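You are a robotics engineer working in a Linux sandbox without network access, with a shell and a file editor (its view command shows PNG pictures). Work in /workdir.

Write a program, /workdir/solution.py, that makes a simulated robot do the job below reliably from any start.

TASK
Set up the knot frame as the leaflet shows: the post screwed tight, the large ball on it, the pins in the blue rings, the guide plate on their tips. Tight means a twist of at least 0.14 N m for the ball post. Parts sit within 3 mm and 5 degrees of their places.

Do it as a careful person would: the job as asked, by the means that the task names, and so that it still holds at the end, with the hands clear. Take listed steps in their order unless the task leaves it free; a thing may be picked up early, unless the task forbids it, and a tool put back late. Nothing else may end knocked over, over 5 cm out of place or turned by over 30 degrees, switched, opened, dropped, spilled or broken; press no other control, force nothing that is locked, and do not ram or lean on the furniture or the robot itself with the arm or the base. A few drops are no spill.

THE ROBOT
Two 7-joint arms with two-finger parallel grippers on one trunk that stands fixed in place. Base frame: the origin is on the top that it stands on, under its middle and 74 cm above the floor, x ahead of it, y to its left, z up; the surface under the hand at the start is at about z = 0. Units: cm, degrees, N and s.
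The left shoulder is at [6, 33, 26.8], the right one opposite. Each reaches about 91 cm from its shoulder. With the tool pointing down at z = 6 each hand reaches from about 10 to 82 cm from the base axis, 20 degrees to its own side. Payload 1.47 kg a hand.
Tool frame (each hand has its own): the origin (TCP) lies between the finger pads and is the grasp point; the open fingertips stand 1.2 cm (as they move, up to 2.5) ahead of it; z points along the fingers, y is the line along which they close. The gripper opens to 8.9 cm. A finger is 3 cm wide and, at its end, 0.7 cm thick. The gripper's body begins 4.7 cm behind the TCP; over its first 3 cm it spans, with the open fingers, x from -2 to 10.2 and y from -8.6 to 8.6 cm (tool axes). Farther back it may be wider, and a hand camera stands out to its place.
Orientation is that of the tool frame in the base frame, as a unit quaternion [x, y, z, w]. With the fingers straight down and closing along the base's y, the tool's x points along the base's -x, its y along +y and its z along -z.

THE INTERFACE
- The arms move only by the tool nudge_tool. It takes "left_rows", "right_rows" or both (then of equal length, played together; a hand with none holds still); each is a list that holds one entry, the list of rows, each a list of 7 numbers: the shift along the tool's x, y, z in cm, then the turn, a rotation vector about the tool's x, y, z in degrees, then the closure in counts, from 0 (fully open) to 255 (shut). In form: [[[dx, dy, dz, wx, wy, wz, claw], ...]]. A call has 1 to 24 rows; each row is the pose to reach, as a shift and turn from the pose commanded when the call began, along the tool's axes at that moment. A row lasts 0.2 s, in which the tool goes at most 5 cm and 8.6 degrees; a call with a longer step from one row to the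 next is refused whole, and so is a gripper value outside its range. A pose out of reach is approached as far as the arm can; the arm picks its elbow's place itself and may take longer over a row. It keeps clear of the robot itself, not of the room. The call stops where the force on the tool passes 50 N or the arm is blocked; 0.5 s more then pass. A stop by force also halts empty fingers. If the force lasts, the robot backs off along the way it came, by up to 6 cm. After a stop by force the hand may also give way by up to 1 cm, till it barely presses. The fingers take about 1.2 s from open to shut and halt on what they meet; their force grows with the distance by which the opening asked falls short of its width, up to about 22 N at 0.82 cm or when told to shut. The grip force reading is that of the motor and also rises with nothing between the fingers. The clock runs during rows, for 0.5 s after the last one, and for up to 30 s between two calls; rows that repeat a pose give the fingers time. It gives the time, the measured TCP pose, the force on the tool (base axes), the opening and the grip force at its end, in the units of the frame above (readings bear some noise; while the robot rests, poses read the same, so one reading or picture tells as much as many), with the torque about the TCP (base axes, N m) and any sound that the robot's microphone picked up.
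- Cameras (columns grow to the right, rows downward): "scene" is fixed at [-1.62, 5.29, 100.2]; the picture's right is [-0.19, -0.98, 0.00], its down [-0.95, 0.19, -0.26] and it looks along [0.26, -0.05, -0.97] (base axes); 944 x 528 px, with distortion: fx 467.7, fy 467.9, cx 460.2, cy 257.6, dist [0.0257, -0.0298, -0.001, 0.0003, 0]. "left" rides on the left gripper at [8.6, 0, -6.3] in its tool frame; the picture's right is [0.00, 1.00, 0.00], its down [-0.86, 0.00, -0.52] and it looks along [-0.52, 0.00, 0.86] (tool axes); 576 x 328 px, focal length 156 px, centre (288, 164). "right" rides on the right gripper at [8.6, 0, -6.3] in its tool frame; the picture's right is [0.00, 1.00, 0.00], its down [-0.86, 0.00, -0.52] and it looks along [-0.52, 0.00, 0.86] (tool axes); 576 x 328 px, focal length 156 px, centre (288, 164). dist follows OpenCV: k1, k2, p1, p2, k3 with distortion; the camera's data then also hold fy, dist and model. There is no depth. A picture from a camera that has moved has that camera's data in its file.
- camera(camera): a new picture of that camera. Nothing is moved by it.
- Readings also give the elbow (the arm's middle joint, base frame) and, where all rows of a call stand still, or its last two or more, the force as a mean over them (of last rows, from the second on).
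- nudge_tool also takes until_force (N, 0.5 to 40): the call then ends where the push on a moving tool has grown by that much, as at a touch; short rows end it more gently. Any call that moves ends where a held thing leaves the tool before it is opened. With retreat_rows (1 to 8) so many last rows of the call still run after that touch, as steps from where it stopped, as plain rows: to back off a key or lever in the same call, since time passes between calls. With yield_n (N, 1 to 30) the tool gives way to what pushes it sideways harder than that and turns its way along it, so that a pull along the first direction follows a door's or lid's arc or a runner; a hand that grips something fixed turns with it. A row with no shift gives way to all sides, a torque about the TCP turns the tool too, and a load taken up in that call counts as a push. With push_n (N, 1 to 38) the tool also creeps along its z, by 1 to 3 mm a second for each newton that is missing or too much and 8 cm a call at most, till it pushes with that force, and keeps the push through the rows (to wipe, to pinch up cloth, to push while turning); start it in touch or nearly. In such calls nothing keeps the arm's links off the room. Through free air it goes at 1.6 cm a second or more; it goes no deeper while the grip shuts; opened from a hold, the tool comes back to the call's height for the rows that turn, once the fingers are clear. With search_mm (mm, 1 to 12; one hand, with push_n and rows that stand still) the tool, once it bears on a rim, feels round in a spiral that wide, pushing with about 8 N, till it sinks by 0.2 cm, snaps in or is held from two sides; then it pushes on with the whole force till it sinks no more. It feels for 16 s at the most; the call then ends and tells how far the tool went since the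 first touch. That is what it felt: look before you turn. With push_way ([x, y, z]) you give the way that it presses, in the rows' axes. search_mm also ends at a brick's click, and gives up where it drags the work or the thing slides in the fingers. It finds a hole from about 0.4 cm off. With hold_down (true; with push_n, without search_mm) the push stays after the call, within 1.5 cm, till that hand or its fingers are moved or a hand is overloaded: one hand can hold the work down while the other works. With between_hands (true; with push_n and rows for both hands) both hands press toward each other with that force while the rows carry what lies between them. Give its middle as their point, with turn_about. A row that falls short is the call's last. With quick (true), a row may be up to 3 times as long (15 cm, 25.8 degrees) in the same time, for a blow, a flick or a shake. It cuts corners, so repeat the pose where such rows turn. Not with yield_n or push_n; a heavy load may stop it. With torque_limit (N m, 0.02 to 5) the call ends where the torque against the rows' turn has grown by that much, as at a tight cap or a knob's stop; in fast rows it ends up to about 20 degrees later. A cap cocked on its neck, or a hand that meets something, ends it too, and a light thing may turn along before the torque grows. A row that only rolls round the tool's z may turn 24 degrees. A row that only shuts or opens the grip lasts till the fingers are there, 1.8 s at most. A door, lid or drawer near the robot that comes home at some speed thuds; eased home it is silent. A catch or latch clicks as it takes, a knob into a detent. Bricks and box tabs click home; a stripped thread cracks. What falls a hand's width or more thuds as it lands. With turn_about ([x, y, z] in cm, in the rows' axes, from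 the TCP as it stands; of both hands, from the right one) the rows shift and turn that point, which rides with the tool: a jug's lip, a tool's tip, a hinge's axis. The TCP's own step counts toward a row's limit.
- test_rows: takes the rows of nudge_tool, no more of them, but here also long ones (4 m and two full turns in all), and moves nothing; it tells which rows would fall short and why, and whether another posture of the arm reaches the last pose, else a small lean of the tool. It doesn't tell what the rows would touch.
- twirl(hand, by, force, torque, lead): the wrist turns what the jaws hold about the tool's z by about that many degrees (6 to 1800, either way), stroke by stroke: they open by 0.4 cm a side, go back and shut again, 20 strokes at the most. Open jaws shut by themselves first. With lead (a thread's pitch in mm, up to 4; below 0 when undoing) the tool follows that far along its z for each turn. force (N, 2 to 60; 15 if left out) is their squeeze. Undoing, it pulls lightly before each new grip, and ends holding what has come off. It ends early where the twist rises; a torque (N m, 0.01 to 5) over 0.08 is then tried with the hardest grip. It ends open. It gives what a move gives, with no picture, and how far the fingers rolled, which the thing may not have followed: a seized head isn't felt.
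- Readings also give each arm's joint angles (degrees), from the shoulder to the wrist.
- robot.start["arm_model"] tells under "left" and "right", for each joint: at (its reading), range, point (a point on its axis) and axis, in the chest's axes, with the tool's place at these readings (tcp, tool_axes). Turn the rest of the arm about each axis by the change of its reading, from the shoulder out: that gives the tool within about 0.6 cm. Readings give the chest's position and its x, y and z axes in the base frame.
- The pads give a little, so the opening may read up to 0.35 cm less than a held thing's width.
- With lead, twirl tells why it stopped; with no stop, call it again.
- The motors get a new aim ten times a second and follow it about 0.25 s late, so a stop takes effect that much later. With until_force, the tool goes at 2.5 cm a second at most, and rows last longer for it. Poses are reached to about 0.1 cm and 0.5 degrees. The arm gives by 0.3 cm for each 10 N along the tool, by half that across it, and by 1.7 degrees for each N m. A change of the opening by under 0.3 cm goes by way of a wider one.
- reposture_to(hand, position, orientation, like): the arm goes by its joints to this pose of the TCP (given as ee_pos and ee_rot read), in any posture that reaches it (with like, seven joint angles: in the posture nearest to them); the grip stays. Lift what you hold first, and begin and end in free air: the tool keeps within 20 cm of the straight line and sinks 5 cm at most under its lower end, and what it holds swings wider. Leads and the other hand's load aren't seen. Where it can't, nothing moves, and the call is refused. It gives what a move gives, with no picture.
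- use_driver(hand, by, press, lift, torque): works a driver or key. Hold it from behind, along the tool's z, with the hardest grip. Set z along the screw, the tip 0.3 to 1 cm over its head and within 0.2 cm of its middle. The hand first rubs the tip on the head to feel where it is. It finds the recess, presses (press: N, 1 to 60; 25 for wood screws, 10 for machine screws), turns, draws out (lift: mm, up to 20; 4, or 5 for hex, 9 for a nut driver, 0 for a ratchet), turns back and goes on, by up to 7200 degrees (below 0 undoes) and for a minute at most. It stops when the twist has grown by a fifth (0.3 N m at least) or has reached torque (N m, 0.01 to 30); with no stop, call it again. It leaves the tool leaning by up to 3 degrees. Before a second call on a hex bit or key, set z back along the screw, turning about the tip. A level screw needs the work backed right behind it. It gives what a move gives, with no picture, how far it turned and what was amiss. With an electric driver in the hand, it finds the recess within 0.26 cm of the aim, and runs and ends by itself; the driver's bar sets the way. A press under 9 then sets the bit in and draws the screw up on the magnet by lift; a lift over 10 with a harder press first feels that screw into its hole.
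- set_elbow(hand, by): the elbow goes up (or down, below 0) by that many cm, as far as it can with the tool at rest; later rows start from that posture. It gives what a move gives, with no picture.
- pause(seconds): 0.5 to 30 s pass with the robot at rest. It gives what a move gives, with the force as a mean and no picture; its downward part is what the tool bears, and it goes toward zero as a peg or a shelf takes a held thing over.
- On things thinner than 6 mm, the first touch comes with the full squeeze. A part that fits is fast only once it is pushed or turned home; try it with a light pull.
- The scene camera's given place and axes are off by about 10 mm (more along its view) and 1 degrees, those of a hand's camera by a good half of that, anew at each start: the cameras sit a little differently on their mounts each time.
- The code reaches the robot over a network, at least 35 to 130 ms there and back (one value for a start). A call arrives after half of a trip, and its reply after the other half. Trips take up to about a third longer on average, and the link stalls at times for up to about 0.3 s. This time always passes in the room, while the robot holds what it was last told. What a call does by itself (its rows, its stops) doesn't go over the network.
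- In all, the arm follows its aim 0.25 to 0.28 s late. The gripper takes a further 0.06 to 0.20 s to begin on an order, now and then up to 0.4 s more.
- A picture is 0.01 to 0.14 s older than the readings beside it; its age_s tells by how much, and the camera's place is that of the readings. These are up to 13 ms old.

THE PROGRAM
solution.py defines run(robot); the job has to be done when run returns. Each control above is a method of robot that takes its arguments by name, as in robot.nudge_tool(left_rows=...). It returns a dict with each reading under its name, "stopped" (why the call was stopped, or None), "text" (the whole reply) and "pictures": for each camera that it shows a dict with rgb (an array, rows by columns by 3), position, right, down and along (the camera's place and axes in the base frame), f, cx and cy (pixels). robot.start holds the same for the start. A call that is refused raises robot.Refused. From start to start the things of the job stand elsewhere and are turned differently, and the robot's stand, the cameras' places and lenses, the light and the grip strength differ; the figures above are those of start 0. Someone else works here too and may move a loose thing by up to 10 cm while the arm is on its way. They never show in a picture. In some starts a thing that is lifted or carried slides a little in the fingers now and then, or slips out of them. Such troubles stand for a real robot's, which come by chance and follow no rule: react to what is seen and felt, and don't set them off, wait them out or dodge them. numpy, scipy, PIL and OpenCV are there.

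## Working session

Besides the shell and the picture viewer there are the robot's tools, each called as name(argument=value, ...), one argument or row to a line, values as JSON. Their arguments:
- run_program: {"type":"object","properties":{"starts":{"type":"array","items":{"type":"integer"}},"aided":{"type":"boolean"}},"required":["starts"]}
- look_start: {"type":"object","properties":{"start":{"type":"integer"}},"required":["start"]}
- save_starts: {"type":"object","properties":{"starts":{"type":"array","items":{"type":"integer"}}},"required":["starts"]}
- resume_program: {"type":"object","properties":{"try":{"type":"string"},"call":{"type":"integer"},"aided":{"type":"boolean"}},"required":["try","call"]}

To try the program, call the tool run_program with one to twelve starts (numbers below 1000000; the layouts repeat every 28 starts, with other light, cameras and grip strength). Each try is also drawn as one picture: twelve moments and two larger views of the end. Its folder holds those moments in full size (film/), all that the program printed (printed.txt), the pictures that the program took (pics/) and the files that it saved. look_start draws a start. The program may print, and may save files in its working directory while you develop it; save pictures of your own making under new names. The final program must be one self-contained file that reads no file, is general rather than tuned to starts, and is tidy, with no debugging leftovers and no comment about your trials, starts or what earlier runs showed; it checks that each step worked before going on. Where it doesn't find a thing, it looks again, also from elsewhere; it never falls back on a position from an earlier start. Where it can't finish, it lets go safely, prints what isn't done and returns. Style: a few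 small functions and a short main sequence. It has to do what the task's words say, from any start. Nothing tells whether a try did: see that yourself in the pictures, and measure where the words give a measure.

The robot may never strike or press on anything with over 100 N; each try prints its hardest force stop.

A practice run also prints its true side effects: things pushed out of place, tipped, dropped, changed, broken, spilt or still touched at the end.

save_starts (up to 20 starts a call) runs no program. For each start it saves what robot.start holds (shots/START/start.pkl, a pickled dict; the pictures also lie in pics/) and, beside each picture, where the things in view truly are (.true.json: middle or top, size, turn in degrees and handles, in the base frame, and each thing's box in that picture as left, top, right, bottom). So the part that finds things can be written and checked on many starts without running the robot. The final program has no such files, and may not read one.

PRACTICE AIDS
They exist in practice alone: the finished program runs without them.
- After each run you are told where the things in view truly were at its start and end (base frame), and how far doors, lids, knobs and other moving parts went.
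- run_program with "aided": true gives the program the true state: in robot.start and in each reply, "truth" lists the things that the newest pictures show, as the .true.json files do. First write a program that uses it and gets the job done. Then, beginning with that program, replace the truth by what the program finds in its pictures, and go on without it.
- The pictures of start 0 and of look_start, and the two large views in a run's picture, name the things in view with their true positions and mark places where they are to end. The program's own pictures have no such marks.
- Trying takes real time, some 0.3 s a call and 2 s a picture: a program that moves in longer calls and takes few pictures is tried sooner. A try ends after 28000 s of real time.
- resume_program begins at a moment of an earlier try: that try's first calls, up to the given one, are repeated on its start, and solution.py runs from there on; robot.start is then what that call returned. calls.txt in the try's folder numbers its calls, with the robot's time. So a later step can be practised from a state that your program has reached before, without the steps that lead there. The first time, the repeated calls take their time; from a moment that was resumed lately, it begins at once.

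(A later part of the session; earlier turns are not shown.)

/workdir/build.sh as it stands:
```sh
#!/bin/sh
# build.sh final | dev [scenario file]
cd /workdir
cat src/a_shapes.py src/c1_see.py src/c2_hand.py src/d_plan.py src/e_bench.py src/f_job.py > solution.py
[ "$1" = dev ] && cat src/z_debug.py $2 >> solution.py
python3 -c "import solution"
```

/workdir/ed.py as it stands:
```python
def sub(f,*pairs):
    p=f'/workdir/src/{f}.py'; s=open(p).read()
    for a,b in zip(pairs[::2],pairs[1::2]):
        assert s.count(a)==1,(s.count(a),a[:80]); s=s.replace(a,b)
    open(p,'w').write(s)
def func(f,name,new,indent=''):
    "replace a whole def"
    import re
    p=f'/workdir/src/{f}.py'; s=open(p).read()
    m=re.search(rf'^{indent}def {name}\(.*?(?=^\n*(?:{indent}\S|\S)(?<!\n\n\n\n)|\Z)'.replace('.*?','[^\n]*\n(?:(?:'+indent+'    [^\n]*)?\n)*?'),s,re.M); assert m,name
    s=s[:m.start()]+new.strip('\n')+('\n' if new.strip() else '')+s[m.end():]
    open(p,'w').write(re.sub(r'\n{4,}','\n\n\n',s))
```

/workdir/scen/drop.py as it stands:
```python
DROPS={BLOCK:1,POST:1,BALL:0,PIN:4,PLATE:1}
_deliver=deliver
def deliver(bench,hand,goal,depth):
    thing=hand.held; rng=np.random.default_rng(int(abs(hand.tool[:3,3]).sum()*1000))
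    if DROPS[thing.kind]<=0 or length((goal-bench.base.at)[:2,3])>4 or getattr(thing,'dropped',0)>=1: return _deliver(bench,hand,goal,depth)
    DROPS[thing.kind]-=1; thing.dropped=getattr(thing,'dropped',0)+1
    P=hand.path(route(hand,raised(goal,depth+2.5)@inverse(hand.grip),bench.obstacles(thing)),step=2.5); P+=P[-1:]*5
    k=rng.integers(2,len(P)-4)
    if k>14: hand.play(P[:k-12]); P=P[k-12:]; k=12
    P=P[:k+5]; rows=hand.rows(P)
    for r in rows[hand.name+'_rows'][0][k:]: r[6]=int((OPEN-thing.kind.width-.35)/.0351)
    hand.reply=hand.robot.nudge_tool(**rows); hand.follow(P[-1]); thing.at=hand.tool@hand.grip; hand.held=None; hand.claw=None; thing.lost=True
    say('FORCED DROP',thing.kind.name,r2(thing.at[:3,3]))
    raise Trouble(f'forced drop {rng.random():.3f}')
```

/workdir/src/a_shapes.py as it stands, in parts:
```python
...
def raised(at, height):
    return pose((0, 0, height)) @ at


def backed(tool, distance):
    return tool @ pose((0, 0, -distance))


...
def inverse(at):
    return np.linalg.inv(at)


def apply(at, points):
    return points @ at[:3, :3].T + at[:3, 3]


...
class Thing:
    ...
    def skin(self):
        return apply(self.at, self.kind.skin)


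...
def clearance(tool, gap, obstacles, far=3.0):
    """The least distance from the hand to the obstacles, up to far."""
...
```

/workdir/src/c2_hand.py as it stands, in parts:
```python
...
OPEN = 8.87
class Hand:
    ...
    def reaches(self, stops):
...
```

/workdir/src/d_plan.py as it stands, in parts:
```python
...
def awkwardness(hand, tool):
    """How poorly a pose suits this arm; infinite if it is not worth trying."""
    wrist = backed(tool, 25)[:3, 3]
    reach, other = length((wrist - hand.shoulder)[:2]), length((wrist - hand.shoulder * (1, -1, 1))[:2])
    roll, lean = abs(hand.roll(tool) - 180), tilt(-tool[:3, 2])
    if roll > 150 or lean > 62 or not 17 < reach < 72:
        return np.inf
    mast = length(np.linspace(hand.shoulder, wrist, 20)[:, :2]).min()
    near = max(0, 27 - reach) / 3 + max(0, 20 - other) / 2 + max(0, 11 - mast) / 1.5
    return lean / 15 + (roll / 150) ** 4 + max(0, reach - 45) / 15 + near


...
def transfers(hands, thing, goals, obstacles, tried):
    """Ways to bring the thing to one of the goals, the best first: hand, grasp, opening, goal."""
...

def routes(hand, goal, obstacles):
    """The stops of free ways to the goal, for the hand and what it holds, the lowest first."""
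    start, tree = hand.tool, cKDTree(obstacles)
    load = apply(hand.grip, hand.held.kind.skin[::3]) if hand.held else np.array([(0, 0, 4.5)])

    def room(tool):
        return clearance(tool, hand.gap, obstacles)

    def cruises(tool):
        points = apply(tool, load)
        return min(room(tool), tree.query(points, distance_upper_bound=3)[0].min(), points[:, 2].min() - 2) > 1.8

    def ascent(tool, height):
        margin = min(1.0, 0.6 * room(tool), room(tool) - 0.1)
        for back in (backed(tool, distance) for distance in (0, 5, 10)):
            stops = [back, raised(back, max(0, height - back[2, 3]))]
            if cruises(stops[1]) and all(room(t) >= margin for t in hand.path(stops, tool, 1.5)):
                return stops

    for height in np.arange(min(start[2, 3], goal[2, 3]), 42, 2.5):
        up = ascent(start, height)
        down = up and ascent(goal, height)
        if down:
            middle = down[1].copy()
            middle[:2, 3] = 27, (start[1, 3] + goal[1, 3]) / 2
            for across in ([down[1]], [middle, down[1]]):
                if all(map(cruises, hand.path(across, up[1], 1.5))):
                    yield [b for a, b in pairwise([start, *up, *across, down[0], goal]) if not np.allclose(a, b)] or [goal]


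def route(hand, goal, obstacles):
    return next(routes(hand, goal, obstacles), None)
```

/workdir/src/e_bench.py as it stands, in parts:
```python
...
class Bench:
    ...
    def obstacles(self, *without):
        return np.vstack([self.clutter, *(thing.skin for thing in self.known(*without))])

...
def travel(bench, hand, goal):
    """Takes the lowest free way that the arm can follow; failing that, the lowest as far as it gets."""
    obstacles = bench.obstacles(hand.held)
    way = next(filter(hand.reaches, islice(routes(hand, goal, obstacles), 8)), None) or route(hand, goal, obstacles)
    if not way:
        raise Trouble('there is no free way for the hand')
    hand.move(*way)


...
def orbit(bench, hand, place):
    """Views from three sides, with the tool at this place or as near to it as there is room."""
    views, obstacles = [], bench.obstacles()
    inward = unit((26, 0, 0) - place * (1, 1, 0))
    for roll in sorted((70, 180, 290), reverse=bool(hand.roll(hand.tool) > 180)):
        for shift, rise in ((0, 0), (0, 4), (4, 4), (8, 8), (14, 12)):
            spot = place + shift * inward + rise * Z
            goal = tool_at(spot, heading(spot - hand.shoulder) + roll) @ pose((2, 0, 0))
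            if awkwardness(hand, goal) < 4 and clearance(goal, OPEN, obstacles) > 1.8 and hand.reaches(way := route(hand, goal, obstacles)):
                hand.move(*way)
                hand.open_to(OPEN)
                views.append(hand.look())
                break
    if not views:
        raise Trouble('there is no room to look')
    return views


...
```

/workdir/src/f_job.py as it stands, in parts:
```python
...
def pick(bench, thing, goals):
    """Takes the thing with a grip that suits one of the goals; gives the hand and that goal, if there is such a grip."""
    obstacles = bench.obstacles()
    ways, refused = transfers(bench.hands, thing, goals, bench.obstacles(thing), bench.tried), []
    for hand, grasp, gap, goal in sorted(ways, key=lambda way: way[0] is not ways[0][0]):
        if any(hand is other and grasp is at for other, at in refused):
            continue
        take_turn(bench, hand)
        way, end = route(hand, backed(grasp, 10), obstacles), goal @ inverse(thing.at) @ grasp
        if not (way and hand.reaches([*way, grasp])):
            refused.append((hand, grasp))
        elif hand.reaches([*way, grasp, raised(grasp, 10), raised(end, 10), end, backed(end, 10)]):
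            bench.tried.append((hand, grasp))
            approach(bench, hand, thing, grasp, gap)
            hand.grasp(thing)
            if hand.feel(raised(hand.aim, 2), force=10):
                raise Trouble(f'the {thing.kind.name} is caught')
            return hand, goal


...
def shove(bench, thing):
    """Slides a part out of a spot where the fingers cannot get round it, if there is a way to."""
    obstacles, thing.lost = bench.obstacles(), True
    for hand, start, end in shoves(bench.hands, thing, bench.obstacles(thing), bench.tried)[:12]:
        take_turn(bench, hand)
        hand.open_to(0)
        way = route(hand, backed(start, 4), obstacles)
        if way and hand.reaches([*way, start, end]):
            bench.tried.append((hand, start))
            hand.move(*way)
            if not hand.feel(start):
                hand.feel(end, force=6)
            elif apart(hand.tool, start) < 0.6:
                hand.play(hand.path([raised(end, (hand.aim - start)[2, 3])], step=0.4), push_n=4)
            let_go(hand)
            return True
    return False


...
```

```bash
cd /workdir && python3 - <<'EOF'
from ed import *
sub('d_plan','''def routes(hand, goal, obstacles):
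    """The stops of free ways to the goal, for the hand and what it holds, the lowest first."""
    start, tree = hand.tool, cKDTree(obstacles)
    load = apply(hand.grip, hand.held.kind.skin[::3]) if hand.held else np.array([(0, 0, 4.5)])

    def room(tool):
        return clearance(tool, hand.gap, obstacles)
''','''def routes(hand, start, goal, obstacles, held=None):
    """The stops of free ways to the goal, for the hand and what it holds, the lowest first."""
    tree = cKDTree(obstacles)
    load = apply(inverse(start), held.skin[::3]) if held else np.array([(0, 0, 4.5)])

    def room(tool):
        return clearance(tool, held.kind.width if held else hand.gap, obstacles)
''','''def route(hand, goal, obstacles):
    return next(routes(hand, goal, obstacles), None)
''','''def route(*task):
    return next(routes(*task), None)
''','''    if roll > 150 or lean > 62 or not 17 < reach < 72:''','''    if roll > 150 or lean > 62 or not 17 < reach < 72 or other < 16:''',
'max(0, 20 - other) / 2','max(0, 27 - other) / 1.5')
sub('e_bench','''    obstacles = bench.obstacles(hand.held)
    way = next(filter(hand.reaches, islice(routes(hand, goal, obstacles), 8)), None) or route(hand, goal, obstacles)
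''','''    task = hand, hand.tool, goal, bench.obstacles(hand.held), hand.held
    way = next(filter(hand.reaches, islice(routes(*task), 8)), None) or route(*task)
''','''            if awkwardness(hand, goal) < 4 and clearance(goal, OPEN, obstacles) > 1.8 and hand.reaches(way := route(hand, goal, obstacles)):
''','''            free = awkwardness(hand, goal) < 5 and clearance(goal, OPEN, obstacles) > 1.8
            if free and hand.reaches(way := route(hand, hand.tool, goal, obstacles)):
''')
sub('f_job','''        way, end = route(hand, backed(grasp, 10), obstacles), goal @ inverse(thing.at) @ grasp
        if not (way and hand.reaches([*way, grasp])):
            refused.append((hand, grasp))
        elif hand.reaches([*way, grasp, raised(grasp, 10), raised(end, 10), end, backed(end, 10)]):
''','''        way, end = route(hand, hand.tool, backed(grasp, 10), bench.obstacles()), goal @ inverse(thing.at) @ grasp
        carry = way and route(hand, grasp, raised(end, 4), others, thing)
        if not (way and hand.reaches([*way, grasp])):
            refused.append((hand, grasp))
        elif carry and hand.reaches([*way, grasp, *carry, end, backed(end, 10)]):
''','''    obstacles = bench.obstacles()
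    ways, refused = transfers(bench.hands, thing, goals, bench.obstacles(thing), bench.tried), []
''','''    others = bench.obstacles(thing)
    ways, refused = transfers(bench.hands, thing, goals, others, bench.tried), []
''','way = route(hand, backed(start, 4), obstacles)','way = route(hand, hand.tool, backed(start, 4), obstacles)')
EOF
sed -i 's/route(hand,raised(goal,depth+2.5)@inverse(hand.grip),bench.obstacles(thing))/route(hand,hand.tool,raised(goal,depth+2.5)@inverse(hand.grip),bench.obstacles(thing),thing)/' scen/drop.py
ls t*.py | tr '\n' ' '; cat t39.py | head -40; cat src/c1_see.py
```

```text
t1.py t10.py t11.py t12.py t13.py t14.py t15.py t16.py t17.py t18.py t19.py t2.py t20.py t21.py t22.py t23.py t24.py t25.py t26.py t27.py t28.py t29.py t3.py t30.py t31.py t32.py t33.py t34.py t35.py t36.py t37.py t38.py t39.py t4.py t40.py t41.py t42.py t43.py t5.py t50.py t51.py t6.py t7.py t8.py t9.py tools_view.py from off import *
import sys
def settle(rng,b):
    obs=b.obstacles(); low=cKDTree(obs[(obs[:,2]<1.3)][:,:2])
    line=np.outer(np.linspace(-5.6,5.6,40),(1,0,0))
    def free(c,y):
        p=apply(upright(c,y),line)
        for t in (b.base,b.rack):
            if (abs(apply(inverse(t.at),p)[:,:2])<np.array(t.kind.half[:2])+.42).all(1).any(): return False
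        return low.query(p[:,:2])[0].min()>.4
    while True:
        c=np.r_[b.base.at[:2,3]+(2,-6)+rng.normal(0,7,2),0]; y=rng.uniform(0,360)
        if free(c,y): break
    n=upright(c,y)[:3,1]
    for k in range(int(rng.uniform(0,100))):
        if not free(c+.1*n,y):
            for k in range(int(rng.uniform(0,60))):
                opts=[(c+.1*n*np.sign(1),y+s*1.) for s in (1,-1)]
                opts=[o for o in opts if free(*o)]
                if not opts: break
                c,y=opts[0]
            break
        c=c+.1*n
    return upright(c+.4*Z,y)@pose(turn=(0,90,0))
def can(b,pin): return bool(transfers(b.hands,pin,[raised(pin.at,10)],b.obstacles(pin),[]))
if __name__=='__main__':
  res=[]; rng=np.random.default_rng(1); ims=[]
  for n in sys.argv[1:]:
    L=load(n); b=bench_at(L,len(L)-1); pin=[p for p in b.pins if not stands(p)] or b.pins[-1:]; pin=pin[0]; b.plate.lost=True
    im=np.full((500,500,3),255,np.uint8); px=lambda p:(int(250-(p[1]-b.base.at[1,3]+4)*10),int(250-(p[0]-b.base.at[0,3])*10))
    pin.lost=True
    for p in b.obstacles()[::2]: cv2.circle(im,px(p),1,(150,150,150),-1)
    for i in range(60):
        pin.lost=True; pin.at=settle(rng,b); pin.lost=False; first=pin.at; k=0; t0=time.time()
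        while k<4 and not can(b,pin):
            w=shoves(b.hands,pin,b.obstacles(pin),[])
            if not w: k=9; break
            _,s,e=w[0]; pin.at=pose((e-s)[:3,3])@pin.at; k+=1
        res.append(k)
        if k: cv2.line(im,px(apply(first,5.7*Z)),px(apply(first,-5.7*Z)),(0,0,255) if k>3 else (0,160,0) if k==1 else (255,0,0),2)


# ---------------------------------------------------------------- pictures

# Colours as (warmth, greenness), measured against the grey of the table.
HUES = {'grey': [(0, 0)], 'slate': [(-0.27, -0.02)], 'green': [(-0.31, 0.4), (-0.2, 0.2)],
        'wood': [(0.27, 0.02), (0.43, 0.05)], 'brown': [(0.63, -0.02), (0.48, -0.05)],
        'brass': [(1.15, 0.33), (0.75, 0.22), (0.4, 0.18)], 'paint': [(0.5, -0.2), (0.1, -0.14), (-0.3, -0.2)],
        'other': [(0.03, 0.38), (-0.9, -0.05), (1.5, -0.15), (0.9, -0.45)]}
CELL = 0.35
XS, YS = np.arange(-2, 60, CELL), np.arange(-45, 45, CELL)


def colours(rgb, table):
    """Warmth, greenness and lightness of each pixel, against those of the pixels marked as table."""
    red, green, blue = np.moveaxis(np.log(cv2.GaussianBlur(rgb, (0, 0), 0.6) + 8), 2, 0)
    colour = np.dstack([red - blue, green - (red + blue) / 2, (red + green + blue) / 3])
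    return colour - np.median(colour[table], 0)


def tone_maps(colour):
    """For each tone, how much every pixel has of it."""
    warm, greenish, light = np.moveaxis(colour, 2, 0).copy()
    off = np.array([np.min([(warm - a) ** 2 + 4 * (greenish - b) ** 2 for a, b in hues], 0) for hues in HUES.values()])
    share = np.exp((off.min(0) - off) / 0.015)
    tones = dict(zip(HUES, share / share.sum(0)))
    tones['painted wood'] = tones['wood'] + tones['brown'] + tones['paint']
    tones['paper'] = np.clip(-warm / 0.06, -2, 2.5)
    tones['anything'] = np.maximum(1 - tones['grey'], np.clip((-0.6 - light) / 0.3, 0, 1))
    return tones


def blocked(eye, points, boxes):
    """Which points are hidden from the eye by boxes, each given as a pose and half its size."""
    frames, halves = inverse(np.array([b[0] for b in boxes])), np.array([b[1] for b in boxes])[:, None]
    start = (frames[:, :3, :3] @ eye + frames[:, :3, 3])[:, None]
    way = (points - eye - 0.25 * unit(points - eye)) @ frames[:, :3, :3].transpose(0, 2, 1) + 1e-9
    a, b = (-halves - start) / way, (halves - start) / way
    return (np.maximum(np.minimum(a, b).max(2), 0) < np.minimum(np.maximum(a, b).min(2), 1)).any(0)


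def facing(kind, at, eye):
    """The pose of a round part, spun so that its x axis points to the eye."""
    if kind.form == 'box':
        return at
    local = apply(inverse(at), eye)
    return at @ upright((0, 0, 0), heading(local)) @ pose(turn=(0, tilt(unit(local)) - 90 if kind.form == 'ball' else 0, 0))


class View:
    """One picture from a hand's camera."""

    def __init__(self, hand, picture):
        self.hand, self.rgb = hand, picture['rgb'].astype(np.float32)
        self.lens = np.array([[picture['f'], 0, picture['cx']], [0, picture['f'], picture['cy']], [0, 0, 1]])
        self.tool, self.given = hand.tool, hand.tool @ hand.holder
        self.fingers = [(self.tool @ pose(((x + x2) / 2, side * (max(y, 0) + y2) / 2, z - 5)), ((x2 - x) / 2, (y2 - max(y, 0)) / 2, 5))
                        for x, x2, y, y2, z in hand_boxes(hand.gap)[:5] for side in (1, -1)]
        height, width = self.rgb.shape[:2]
        rays = self.rays(grid(np.arange(2, height, 4), np.arange(2, width, 4))[:, ::-1])
        ground = self.eye + rays * self.eye[2] / np.maximum(-rays[:, 2:], 0.01)
        clear = ~blocked(self.eye, ground, self.fingers)
        table = clear & (abs(ground - (25, 0, 0)) < (20, 45, 1)).all(1)
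        self.clear, table = (cv2.resize(mask.reshape(-1, width // 4).astype(np.float32), (width, height))
                             for mask in (clear, table if table.sum() > 200 else clear))
        self.colour = colours(self.rgb, table > 0.5)
        self.tones = tone_maps(self.colour)

    def compare(self, old, doubtful):
        """Adds the tone of what may have changed since an old view from the same place. Steel has no other."""
        warp = self.onto(0.8) @ inverse(old.onto(0.8))
        before = cv2.warpPerspective(old.colour, warp, self.rgb.shape[1::-1], borderMode=cv2.BORDER_REPLICATE)
        before += cv2.medianBlur(np.clip((self.colour - before) * 100 + 128, 0, 255).astype(np.uint8), 31) / np.float32(100) - 1.28
        beyond = np.maximum(self.colour - cv2.dilate(before, None), cv2.erode(before, None) - self.colour)
        self.tones['change'] = np.clip(length(beyond.clip(0)) / 0.06 - 0.2, 1 - self.beside(doubtful), 1)

    @property
    def camera(self):
        return self.given @ pose(self.hand.mount[:3], self.hand.mount[3:])

    @property
    def eye(self):
        return self.camera[:3, 3]

    def rays(self, pixels):
        return np.insert(pixels, 2, 1, -1) @ inverse(self.lens).T @ self.camera[:3, :3].T

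    def pixels(self, points):
        seen = apply(inverse(self.camera), points) @ self.lens.T
        return seen[..., :2] / np.maximum(seen[..., 2:], 1e-3)

    def beside(self, things):
        """The part of the picture that shows neither the fingers nor these things."""
        mask = np.ones_like(self.clear)
        for thing in things:
            cv2.fillConvexPoly(mask, cv2.convexHull(self.pixels(thing.skin).clip(-9999, 9999).round().astype(np.int32)), 0)
        return self.clear * cv2.erode(mask, np.ones((3, 3)))

    def onto(self, z):
        """The map from the level grid of cells at this height into the picture."""
        return self.lens @ inverse(self.camera)[:3] @ [[0, CELL, XS[0]], [CELL, 0, YS[0]], [0, 0, z], [0, 0, 1]]

    def layer(self, image, z):
        """The image laid onto that grid."""
        warp = self.onto(z)
        ahead = np.add.outer(warp[2, 1] * np.arange(len(XS)), warp[2, 0] * np.arange(len(YS))) + warp[2, 2] > 2
        return ahead * cv2.warpPerspective(image, warp, ahead.shape[::-1], flags=cv2.WARP_INVERSE_MAP | cv2.INTER_LINEAR)

    def sees(self, points, things):
        pixels = self.pixels(points)
        seen = ((pixels > 4) & (pixels < np.array(self.rgb.shape[1::-1]) - 5)).all(1)
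        boxes = [(thing.at, half) for thing in things for half in [thing.kind.half] + [NEST] * (thing.kind is BASE)]
        seen[seen] = ~blocked(self.eye, points[seen], self.fingers + boxes)
        return seen

    def values(self, image, points, things):
        """The image's values at these points; not a number where they are hidden."""
        values = cv2.remap(image, self.pixels(points)[None].astype(np.float32), None, cv2.INTER_LINEAR)[0]
        values[~self.sees(points, things)] = np.nan
        return values

    def outline(self, kind, at, others, inner=False):
        """The visible edge samples: points, pixels, the way outward in the picture, and pixels outward per cm."""
        eye, at = self.eye, facing(kind, at, self.eye)
        points, along, first, second = np.moveaxis(kind.edges @ at[:3, :3].T, 1, 0)
        points = points + at[:3, 3]
        sight = unit(eye - points)
        a, b = (first * sight).sum(1), (second * sight).sum(1)
        keep = (a * b < 0) | (inner & (np.minimum(a, b) > 0.2))
        keep[keep] = self.sees(points[keep], others)
        points, pixels = points[keep], self.pixels(points[keep])
        across = unit(self.pixels(points + 0.01 * along[keep]) - pixels)[:, ::-1] * (1, -1)
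        outward = ((self.pixels(points + 0.01 * (first + second)[keep]) - pixels) * across).sum(1, keepdims=True)
        across, local = np.where(outward < 0, -across, across), apply(inverse(self.camera), points)
        slopes = np.c_[across, -(across * local[:, :2]).sum(1) / local[:, 2]] * self.lens[0, 0] / local[:, 2:]
        return points, pixels, across, slopes @ self.camera[:3, :3].T


def profiles(image, pixels, across, steps):
    """The image's values at these steps (in pixels) across each edge sample."""
    places = (pixels[:, None] + across[:, None] * np.asarray(steps)[..., None]).astype(np.float32)
    return cv2.remap(image, places, None, cv2.INTER_LINEAR, borderMode=cv2.BORDER_REPLICATE)


def ridges(view, pixels, across, widths):
    """Whether a grey bar of these widths stands out from what lies on both its sides."""
    steps = np.outer(widths, -np.linspace(0, 1, 7))
    steps[:, (0, -1)] += (1.5, -1.5)
    colour = profiles(view.colour, pixels, across, steps)
    inside, change = colour[:, 1:-1] - colour[:, :1], colour[:, -1:] - colour[:, :1]
    blend = np.clip((inside * change).sum(2) / (length(change) ** 2 + 1e-6), 0, 1)
    greyish = length(colour[:, 1:-1, :2]) < 0.22
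    new = profiles(view.tones['change'], pixels, across, steps[:, 1:-1]).max(1) if 'change' in view.tones else 1
    return new * np.clip((greyish * length(inside - blend[..., None] * change)).max(1) / 0.07 - 0.4, 0, 1)


def evidence(kind, at, views, others):
    """For each visible sample of the outline: near 1 if the part's tone ends there, near 0 if not."""
    out = []
    for view in views:
        _, pixels, across, slopes = view.outline(kind, at, others)
        if len(pixels) and kind is PIN:
            out.extend(ridges(view, pixels, across, 0.8 * length(slopes)))
        elif len(pixels):
            steps = np.outer(np.maximum(1.6, 0.25 * length(slopes)), (-1, 1))
            out.extend(np.clip(profiles(view.tones[kind.tone], pixels, across, steps) @ (1, -1), -1, 1))
    return out


def match(kind, at, views, others=()):
    samples = evidence(kind, at, views, others)
    return np.sum(samples) / (len(samples) + 3)


def stands(pin):
    return pin.at[2, 2] > 0.9999


def shows_pin(at, views, others):
    """Whether two of the views show a pin at this pose. A single one may show any grey bar there."""
    return sorted(match(PIN, at, [view], others) for view in views)[-2:][0] > 0.72


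def edge_offsets(view, kind, at, others, window, fine):
    """How far outward the picture's edges lie from the model's: points, pixels per cm, offsets, weights."""
    points, pixels, across, slopes = view.outline(kind, at, others, inner=fine)
    if not len(points):
        return points, slopes, np.zeros(0), np.zeros(0)
    steps = np.arange(-2.5 * window - 0.5, 2.5 * window + 0.6, 0.5)
    values = profiles(view.rgb if fine else view.tones[kind.tone], pixels, across, steps)
    rise, steps = values[:, 2:] - values[:, :-2], steps[1:-1]
    strength = (length(rise) / 25) ** 3 if fine else (np.maximum(-rise, 0) / 0.2) ** 2
    strength = strength * np.exp(-0.5 * (steps / window) ** 2)
    total = strength.sum(1) + 1e-9
    return points, slopes, strength @ steps / total, total / (total + 2)


def levers(points, slopes, origin):
    return np.c_[slopes, np.radians(np.cross(points - origin, slopes))]


COARSE = [(5, False), (4, False), (3, False), (2, False), (1.5, False)]
FINE = [(1.2, True), (1.0, True), (0.8, True), (0.8, True), (0.8, True)]
MOUNT_SLACK = np.array([0.7, 0.7, 1.0, 0.7, 0.7, 0.7])


def adjust(loose, views, others=(), passes=COARSE + FINE, hands=()):
    """Moves things, and the cameras on the given hands, till the models' edges lie on those in the pictures.

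    loose maps each thing to its slack, a 6 x 6 matrix whose columns are likely shifts and turns.
    """
    unknowns = [*loose, *hands]
    starts = {thing: thing.at for thing in loose}
    values = np.array([np.zeros(6) for _ in loose] + [hand.mount / MOUNT_SLACK for hand in hands])
    for window, fine in passes:
        normal, right = np.eye(values.size), -values.ravel()
        for (thing, slack), view in product(loose.items(), views):
            points, slopes, offsets, weights = edge_offsets(view, thing.kind, thing.at, [t for t in others if t is not thing], window, fine)
            rows = np.zeros((len(points), *values.shape))
            rows[:, unknowns.index(thing)] = levers(points, slopes, thing.at[:3, 3]) @ slack
            if view.hand in hands:
                rows[:, unknowns.index(view.hand)] = -levers(points, slopes, view.eye) @ np.kron(np.eye(2), view.camera[:3, :3]) * MOUNT_SLACK
            rows = rows.reshape(len(points), values.size)
            weights = weights / (1 + (offsets / (0.6 * window)) ** 2) / window ** 2
            normal += rows.T * weights @ rows
            right += rows.T * weights @ offsets
        values += np.linalg.solve(normal, right).reshape(values.shape)
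        for (thing, slack), value in zip(loose.items(), values):
            thing.at = shifted(starts[thing], slack @ value)
        for hand, value in zip(hands, values[len(loose):]):
            hand.mount = value * MOUNT_SLACK


FLAT = np.diag([1, 1, 0, 0, 0, 10.0])
FREE = np.diag([1, 1, 1, 15, 15, 15.0])


def slid(kind, at, steps, views, others):
    """The pose that matches best after one of these steps."""
    return max((pose(step) @ at for step in steps), key=lambda to: match(kind, to, views, others) - 0.01 * apart(at, to))


def fitted(kind, at, slack, views, others=()):
    """The match and the pose of the best fit near the given pose."""
    trial = Thing(kind, at)
    if kind is PIN and len(views) == 1:     # one view does not show its ends well enough
        slack = slack - np.pad(np.outer(at[:3, 2], at[:3, 2]), (0, 3)) @ slack
    adjust({trial: slack}, views, others, (COARSE if kind is not PIN else [(2, True), (1.5, True)]) + FINE)
    if kind is PIN and len(views) > 1:
        trial.at = slid(kind, trial.at, np.outer(span(-3, 3, 0.25), trial.at[:3, 2]), views, others)
        adjust({trial: slack}, views, others, FINE)
    return match(kind, trial.at, views, others), trial.at


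def resting(kind, at, views, others):
    """The best fit near a guess that does not lie inside other things; flat on the table wins if it is about as good."""
    at = fitted(kind, at, FREE / 2, views, others)[1]
    at = max(at, on_table(kind, at), key=lambda at: at[2, 3])
    at = at if kind is BALL else facing(kind, at, at[:3, 3] + Z)
    up = max(np.vstack([at[:3, :3].T, -at[:3, :3].T]), key=lambda axis: axis[2])
    level = on_table(kind, shifted(at, np.r_[0, 0, 0, unit(np.cross(up, Z)) * tilt(up)]))
    fits = (match(kind, at, views, others) - (0.06 if differ(kind, at, level) > 0.4 else 0.2), at), fitted(kind, level, FLAT, views, others)
    return max(((score - 3 * sunk(kind, at, others), at) for score, at in fits), key=lambda fit: fit[0])


# ---------------------------------------------------------------- finding things

def volume(views, tone, zs, ignored=()):
    """For the cells over the table: the share of the views that see this tone there."""
    found = seen = 0
    for view in views:
        mask = view.beside(ignored)
        found = found + np.dstack([view.layer(view.tones[tone] * mask, z) for z in zs])
        seen = seen + np.dstack([view.layer(mask, z) for z in zs])
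    return found / np.maximum(seen, 2)


def turns(kind, leans):
    for lean in leans:
        whole = 180 if lean % 90 == 0 else 360
        step = whole if kind.form != 'box' and lean == 0 else min(15, 25 / max(kind.half))
        yield from (upright((0, 0, 0), yaw) @ pose(turn=(0, lean, 0)) for yaw in np.arange(0, whole, step))


def guesses(kind, leans, views, top, ignored=()):
    """Poses at which the kind fills cells of its tone and leaves those beside it empty, the best first."""
    zs = np.arange(0.3, top, CELL)
    cells, corner = volume(views, kind.tone, zs, ignored), np.array([XS[0], YS[0], zs[0]])
    random = np.random.default_rng(0)
    seeds = random.permutation(np.argwhere(cells > 0.55 * cells.max()))[:3000]
    cells = np.pad(cells, 64)
    inside = random.permutation(kind.skin)[:40] * np.maximum(1 - 0.4 / np.array(kind.half), 0)
    found = []
    for turn in turns(kind, leans):
        skin, body = apply(turn, kind.skin), apply(turn, inside)
        hull = cv2.convexHull(skin[:, :2].astype(np.float32))[:, 0]
        edge = np.vstack([np.linspace(a, b, int(length(b - a) * 2) + 1, endpoint=False) + 0.6 * unit(b - a)[::-1] * (1, -1)
                          for a, b in zip(hull, np.roll(hull, -1, 0))])
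        beside = np.c_[edge, skin[cKDTree(skin[:, :2]).query(edge, 4)[1], 2].mean(1)]
        anchor = body[length(body).argmin()]
        places = corner + seeds * CELL - anchor

        def filled(points):
            offsets = np.round((points - anchor) / CELL).astype(int) + 64
            return cells.ravel()[(seeds @ cells.strides)[:, None] // 4 + offsets @ cells.strides // 4].mean(1)

        scores = filled(body) - filled(random.permutation(beside)[:40]) - 0.04 * abs(places[:, 2] + skin[:, 2].min())
        found += [(scores[i], pose(places[i]) @ turn) for i in np.argsort(-scores)[:40]]
    return distinct(kind, found)


def distinct(kind, found):
    """The six best of these scored poses that are not alike."""
    best = []
    for _, at in sorted(found, key=lambda f: -f[0]):
        near = [other for other in best if apart(at, other) < 3]
        if len(best) < 6 and len(near) < 3 and all(differ(kind, at, other) > 1.0 for other in near):
            best.append(at)
    return best


def strokes(view, others):
    """The longest straight pieces of new grey bars in a picture, each as the rays to both its ends."""
    ends = cv2.createLineSegmentDetector(scale=1.5).detect(view.rgb.mean(2).astype(np.uint8))[0].reshape(-1, 2, 2)
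    ends, side = np.repeat(ends, 3, 0), np.tile((0, 0.5, 1), len(ends))[:, None]
    across = unit(ends[:, 1] - ends[:, 0])[:, ::-1] * (1, -1)
    widths = PIN.width * view.lens[0, 0] * np.maximum(-view.rays(ends.mean(1))[:, 2:], 0) / (view.eye[2] - 1.5)
    ends = ends + (across * widths * (side - 0.5))[:, None]
    free, samples = view.beside(others), np.linspace(ends[:, 0], ends[:, 1], 7)
    share = np.mean([ridges(view, pixels + across * widths / 2, across, widths[:, 0]) * profiles(free, pixels, across, [0])[:, 0]
                     for pixels in samples], 0)
    return view.rays(ends[np.argsort(-share ** 3 * length(ends[:, 1] - ends[:, 0]) * (widths[:, 0] > 1.5))[:30]])


def pin_guesses(views, others):
    """Poses of a pin along lines that two views agree on, or that one view sees on the table."""
    pieces, found = [(view.eye, rays) for view in views for rays in strokes(view, [t for t in others if t.kind is PIN])], []
    planes = [(0.4 * Z, Z)] + [(eye, np.cross(*rays)) for eye, rays in pieces]
    for (eye, rays), (point, normal) in product(pieces, planes):
        a, b = eye + rays * ((point - eye) @ normal / (rays @ normal + 1e-9))[:, None]
        if 2.5 < length(b - a) < 12.5 and 0 < min(a[2], b[2]) < 6:
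            at = upright((a + b) / 2, heading(b - a)) @ pose(turn=(0, tilt(unit(b - a)), 0))
            found.append((match(PIN, at, views, others), at))
    return distinct(PIN, found)


def topness(kind, at, view, others):
    """Above 0 if this end of the part looks like its top: painted rings on the block, no dark bore in the post."""
    def seen(image, points):
        return view.values(image, apply(at, points), others)

    square = max(unit(view.eye - apply(at, kind.half * Z)) @ at[:3, 2] - 0.2, 0)
    if kind is BLOCK:
        return square * np.nansum(seen(view.tones['paint'], marks(0.62, 1.25, RINGS)[:, 0]) - 0.08) / 50
    bore, face = (seen(view.colour, circle(radius, 1.6))[:, 2].mean() for radius in (0.25, 0.6))
    return square * (0.27 + bore - face)


def right_way_up(kind, at, views, others, doubt):
    """The pose, turned end for end if the pictures speak for that by more than doubt."""
    over = at @ pose(turn=(0, 180, 0))
    if kind not in (BLOCK, POST):
        return at if at[2, 2] > 0 else over
    signs = [np.nansum([topness(kind, end, view, others) for view in views]) + 0.01 * end[2, 2] for end in (at, over)]
    return over if signs[1] > signs[0] + doubt else at


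def sunk(kind, at, things):
    """How deep a part's surface would lie in the table or in other things, on average."""
    points = apply(at, kind.skin)
    depths = [(thing.kind.half - abs(apply(inverse(thing.at), points))).min(1) for thing in things if thing.kind.form == 'box']
    return np.max([-points[:, 2], *depths], 0).clip(0).mean()


def differ(kind, a, b):
    """How far a part's surface at one pose lies from that at another, at most."""
    return cKDTree(apply(a, kind.skin)).query(apply(b, kind.skin[::5]))[0].max()


def find_leaflet(views):
    """The leaflet's pose, from the line where its cool white meets the table."""
    paper = volume(views, 'paper', np.array([0.2]))[..., 0]
    feet, best = grid(span(31, 56, 0.4), span(-20, 20, 1.5), [0]), (-np.inf, None)
    for yaw in span(-20, 20, 2):
        across = apply(upright((0, 0, 0), yaw), grid((-1, 1), span(-21, 21, 1.5), [0]))
        cells = ((feet[:, None, :2] + across[:, :2] - (XS[0], YS[0])) / CELL).astype(np.float32)
        before, beyond = np.split(cv2.remap(paper, cells[..., 1], cells[..., 0], cv2.INTER_LINEAR), 2, 1)
        scores = np.clip(beyond - before, -1, 1).mean(1)
        best = max(best, (scores.max(), upright(feet[scores.argmax()], yaw)), key=lambda b: b[0])
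    return best[0], best[1] @ pose(turn=(0, -63.2, 0)) @ pose((14.85, 0, 0))


def find_clutter(views, things):
    """Points on whatever else lies on the table: the cells that hardly any view sees through."""
    zs = np.arange(0.3, 6, CELL)
    solid = np.minimum.accumulate(volume(views, 'anything', zs, things) > 0.8, 2)
    solid &= binary_opening(solid[..., 0], np.ones((2, 2)))[..., None]
    points = grid(XS, YS, zs)[(solid & ~binary_erosion(solid)).ravel()]
    known = np.vstack([robot_body(), *(thing.skin for thing in things)])
    return points[cKDTree(known[:, :2]).query(points[:, :2])[0] > 0.5]
```

```bash
cd /workdir && ./build.sh dev && python3 -c "print([140+k for k in (0,2,3,7,8,9,10,14,16,17,23,24)])"
```

```text
[140, 142, 143, 147, 148, 149, 150, 154, 156, 157, 163, 164]
```

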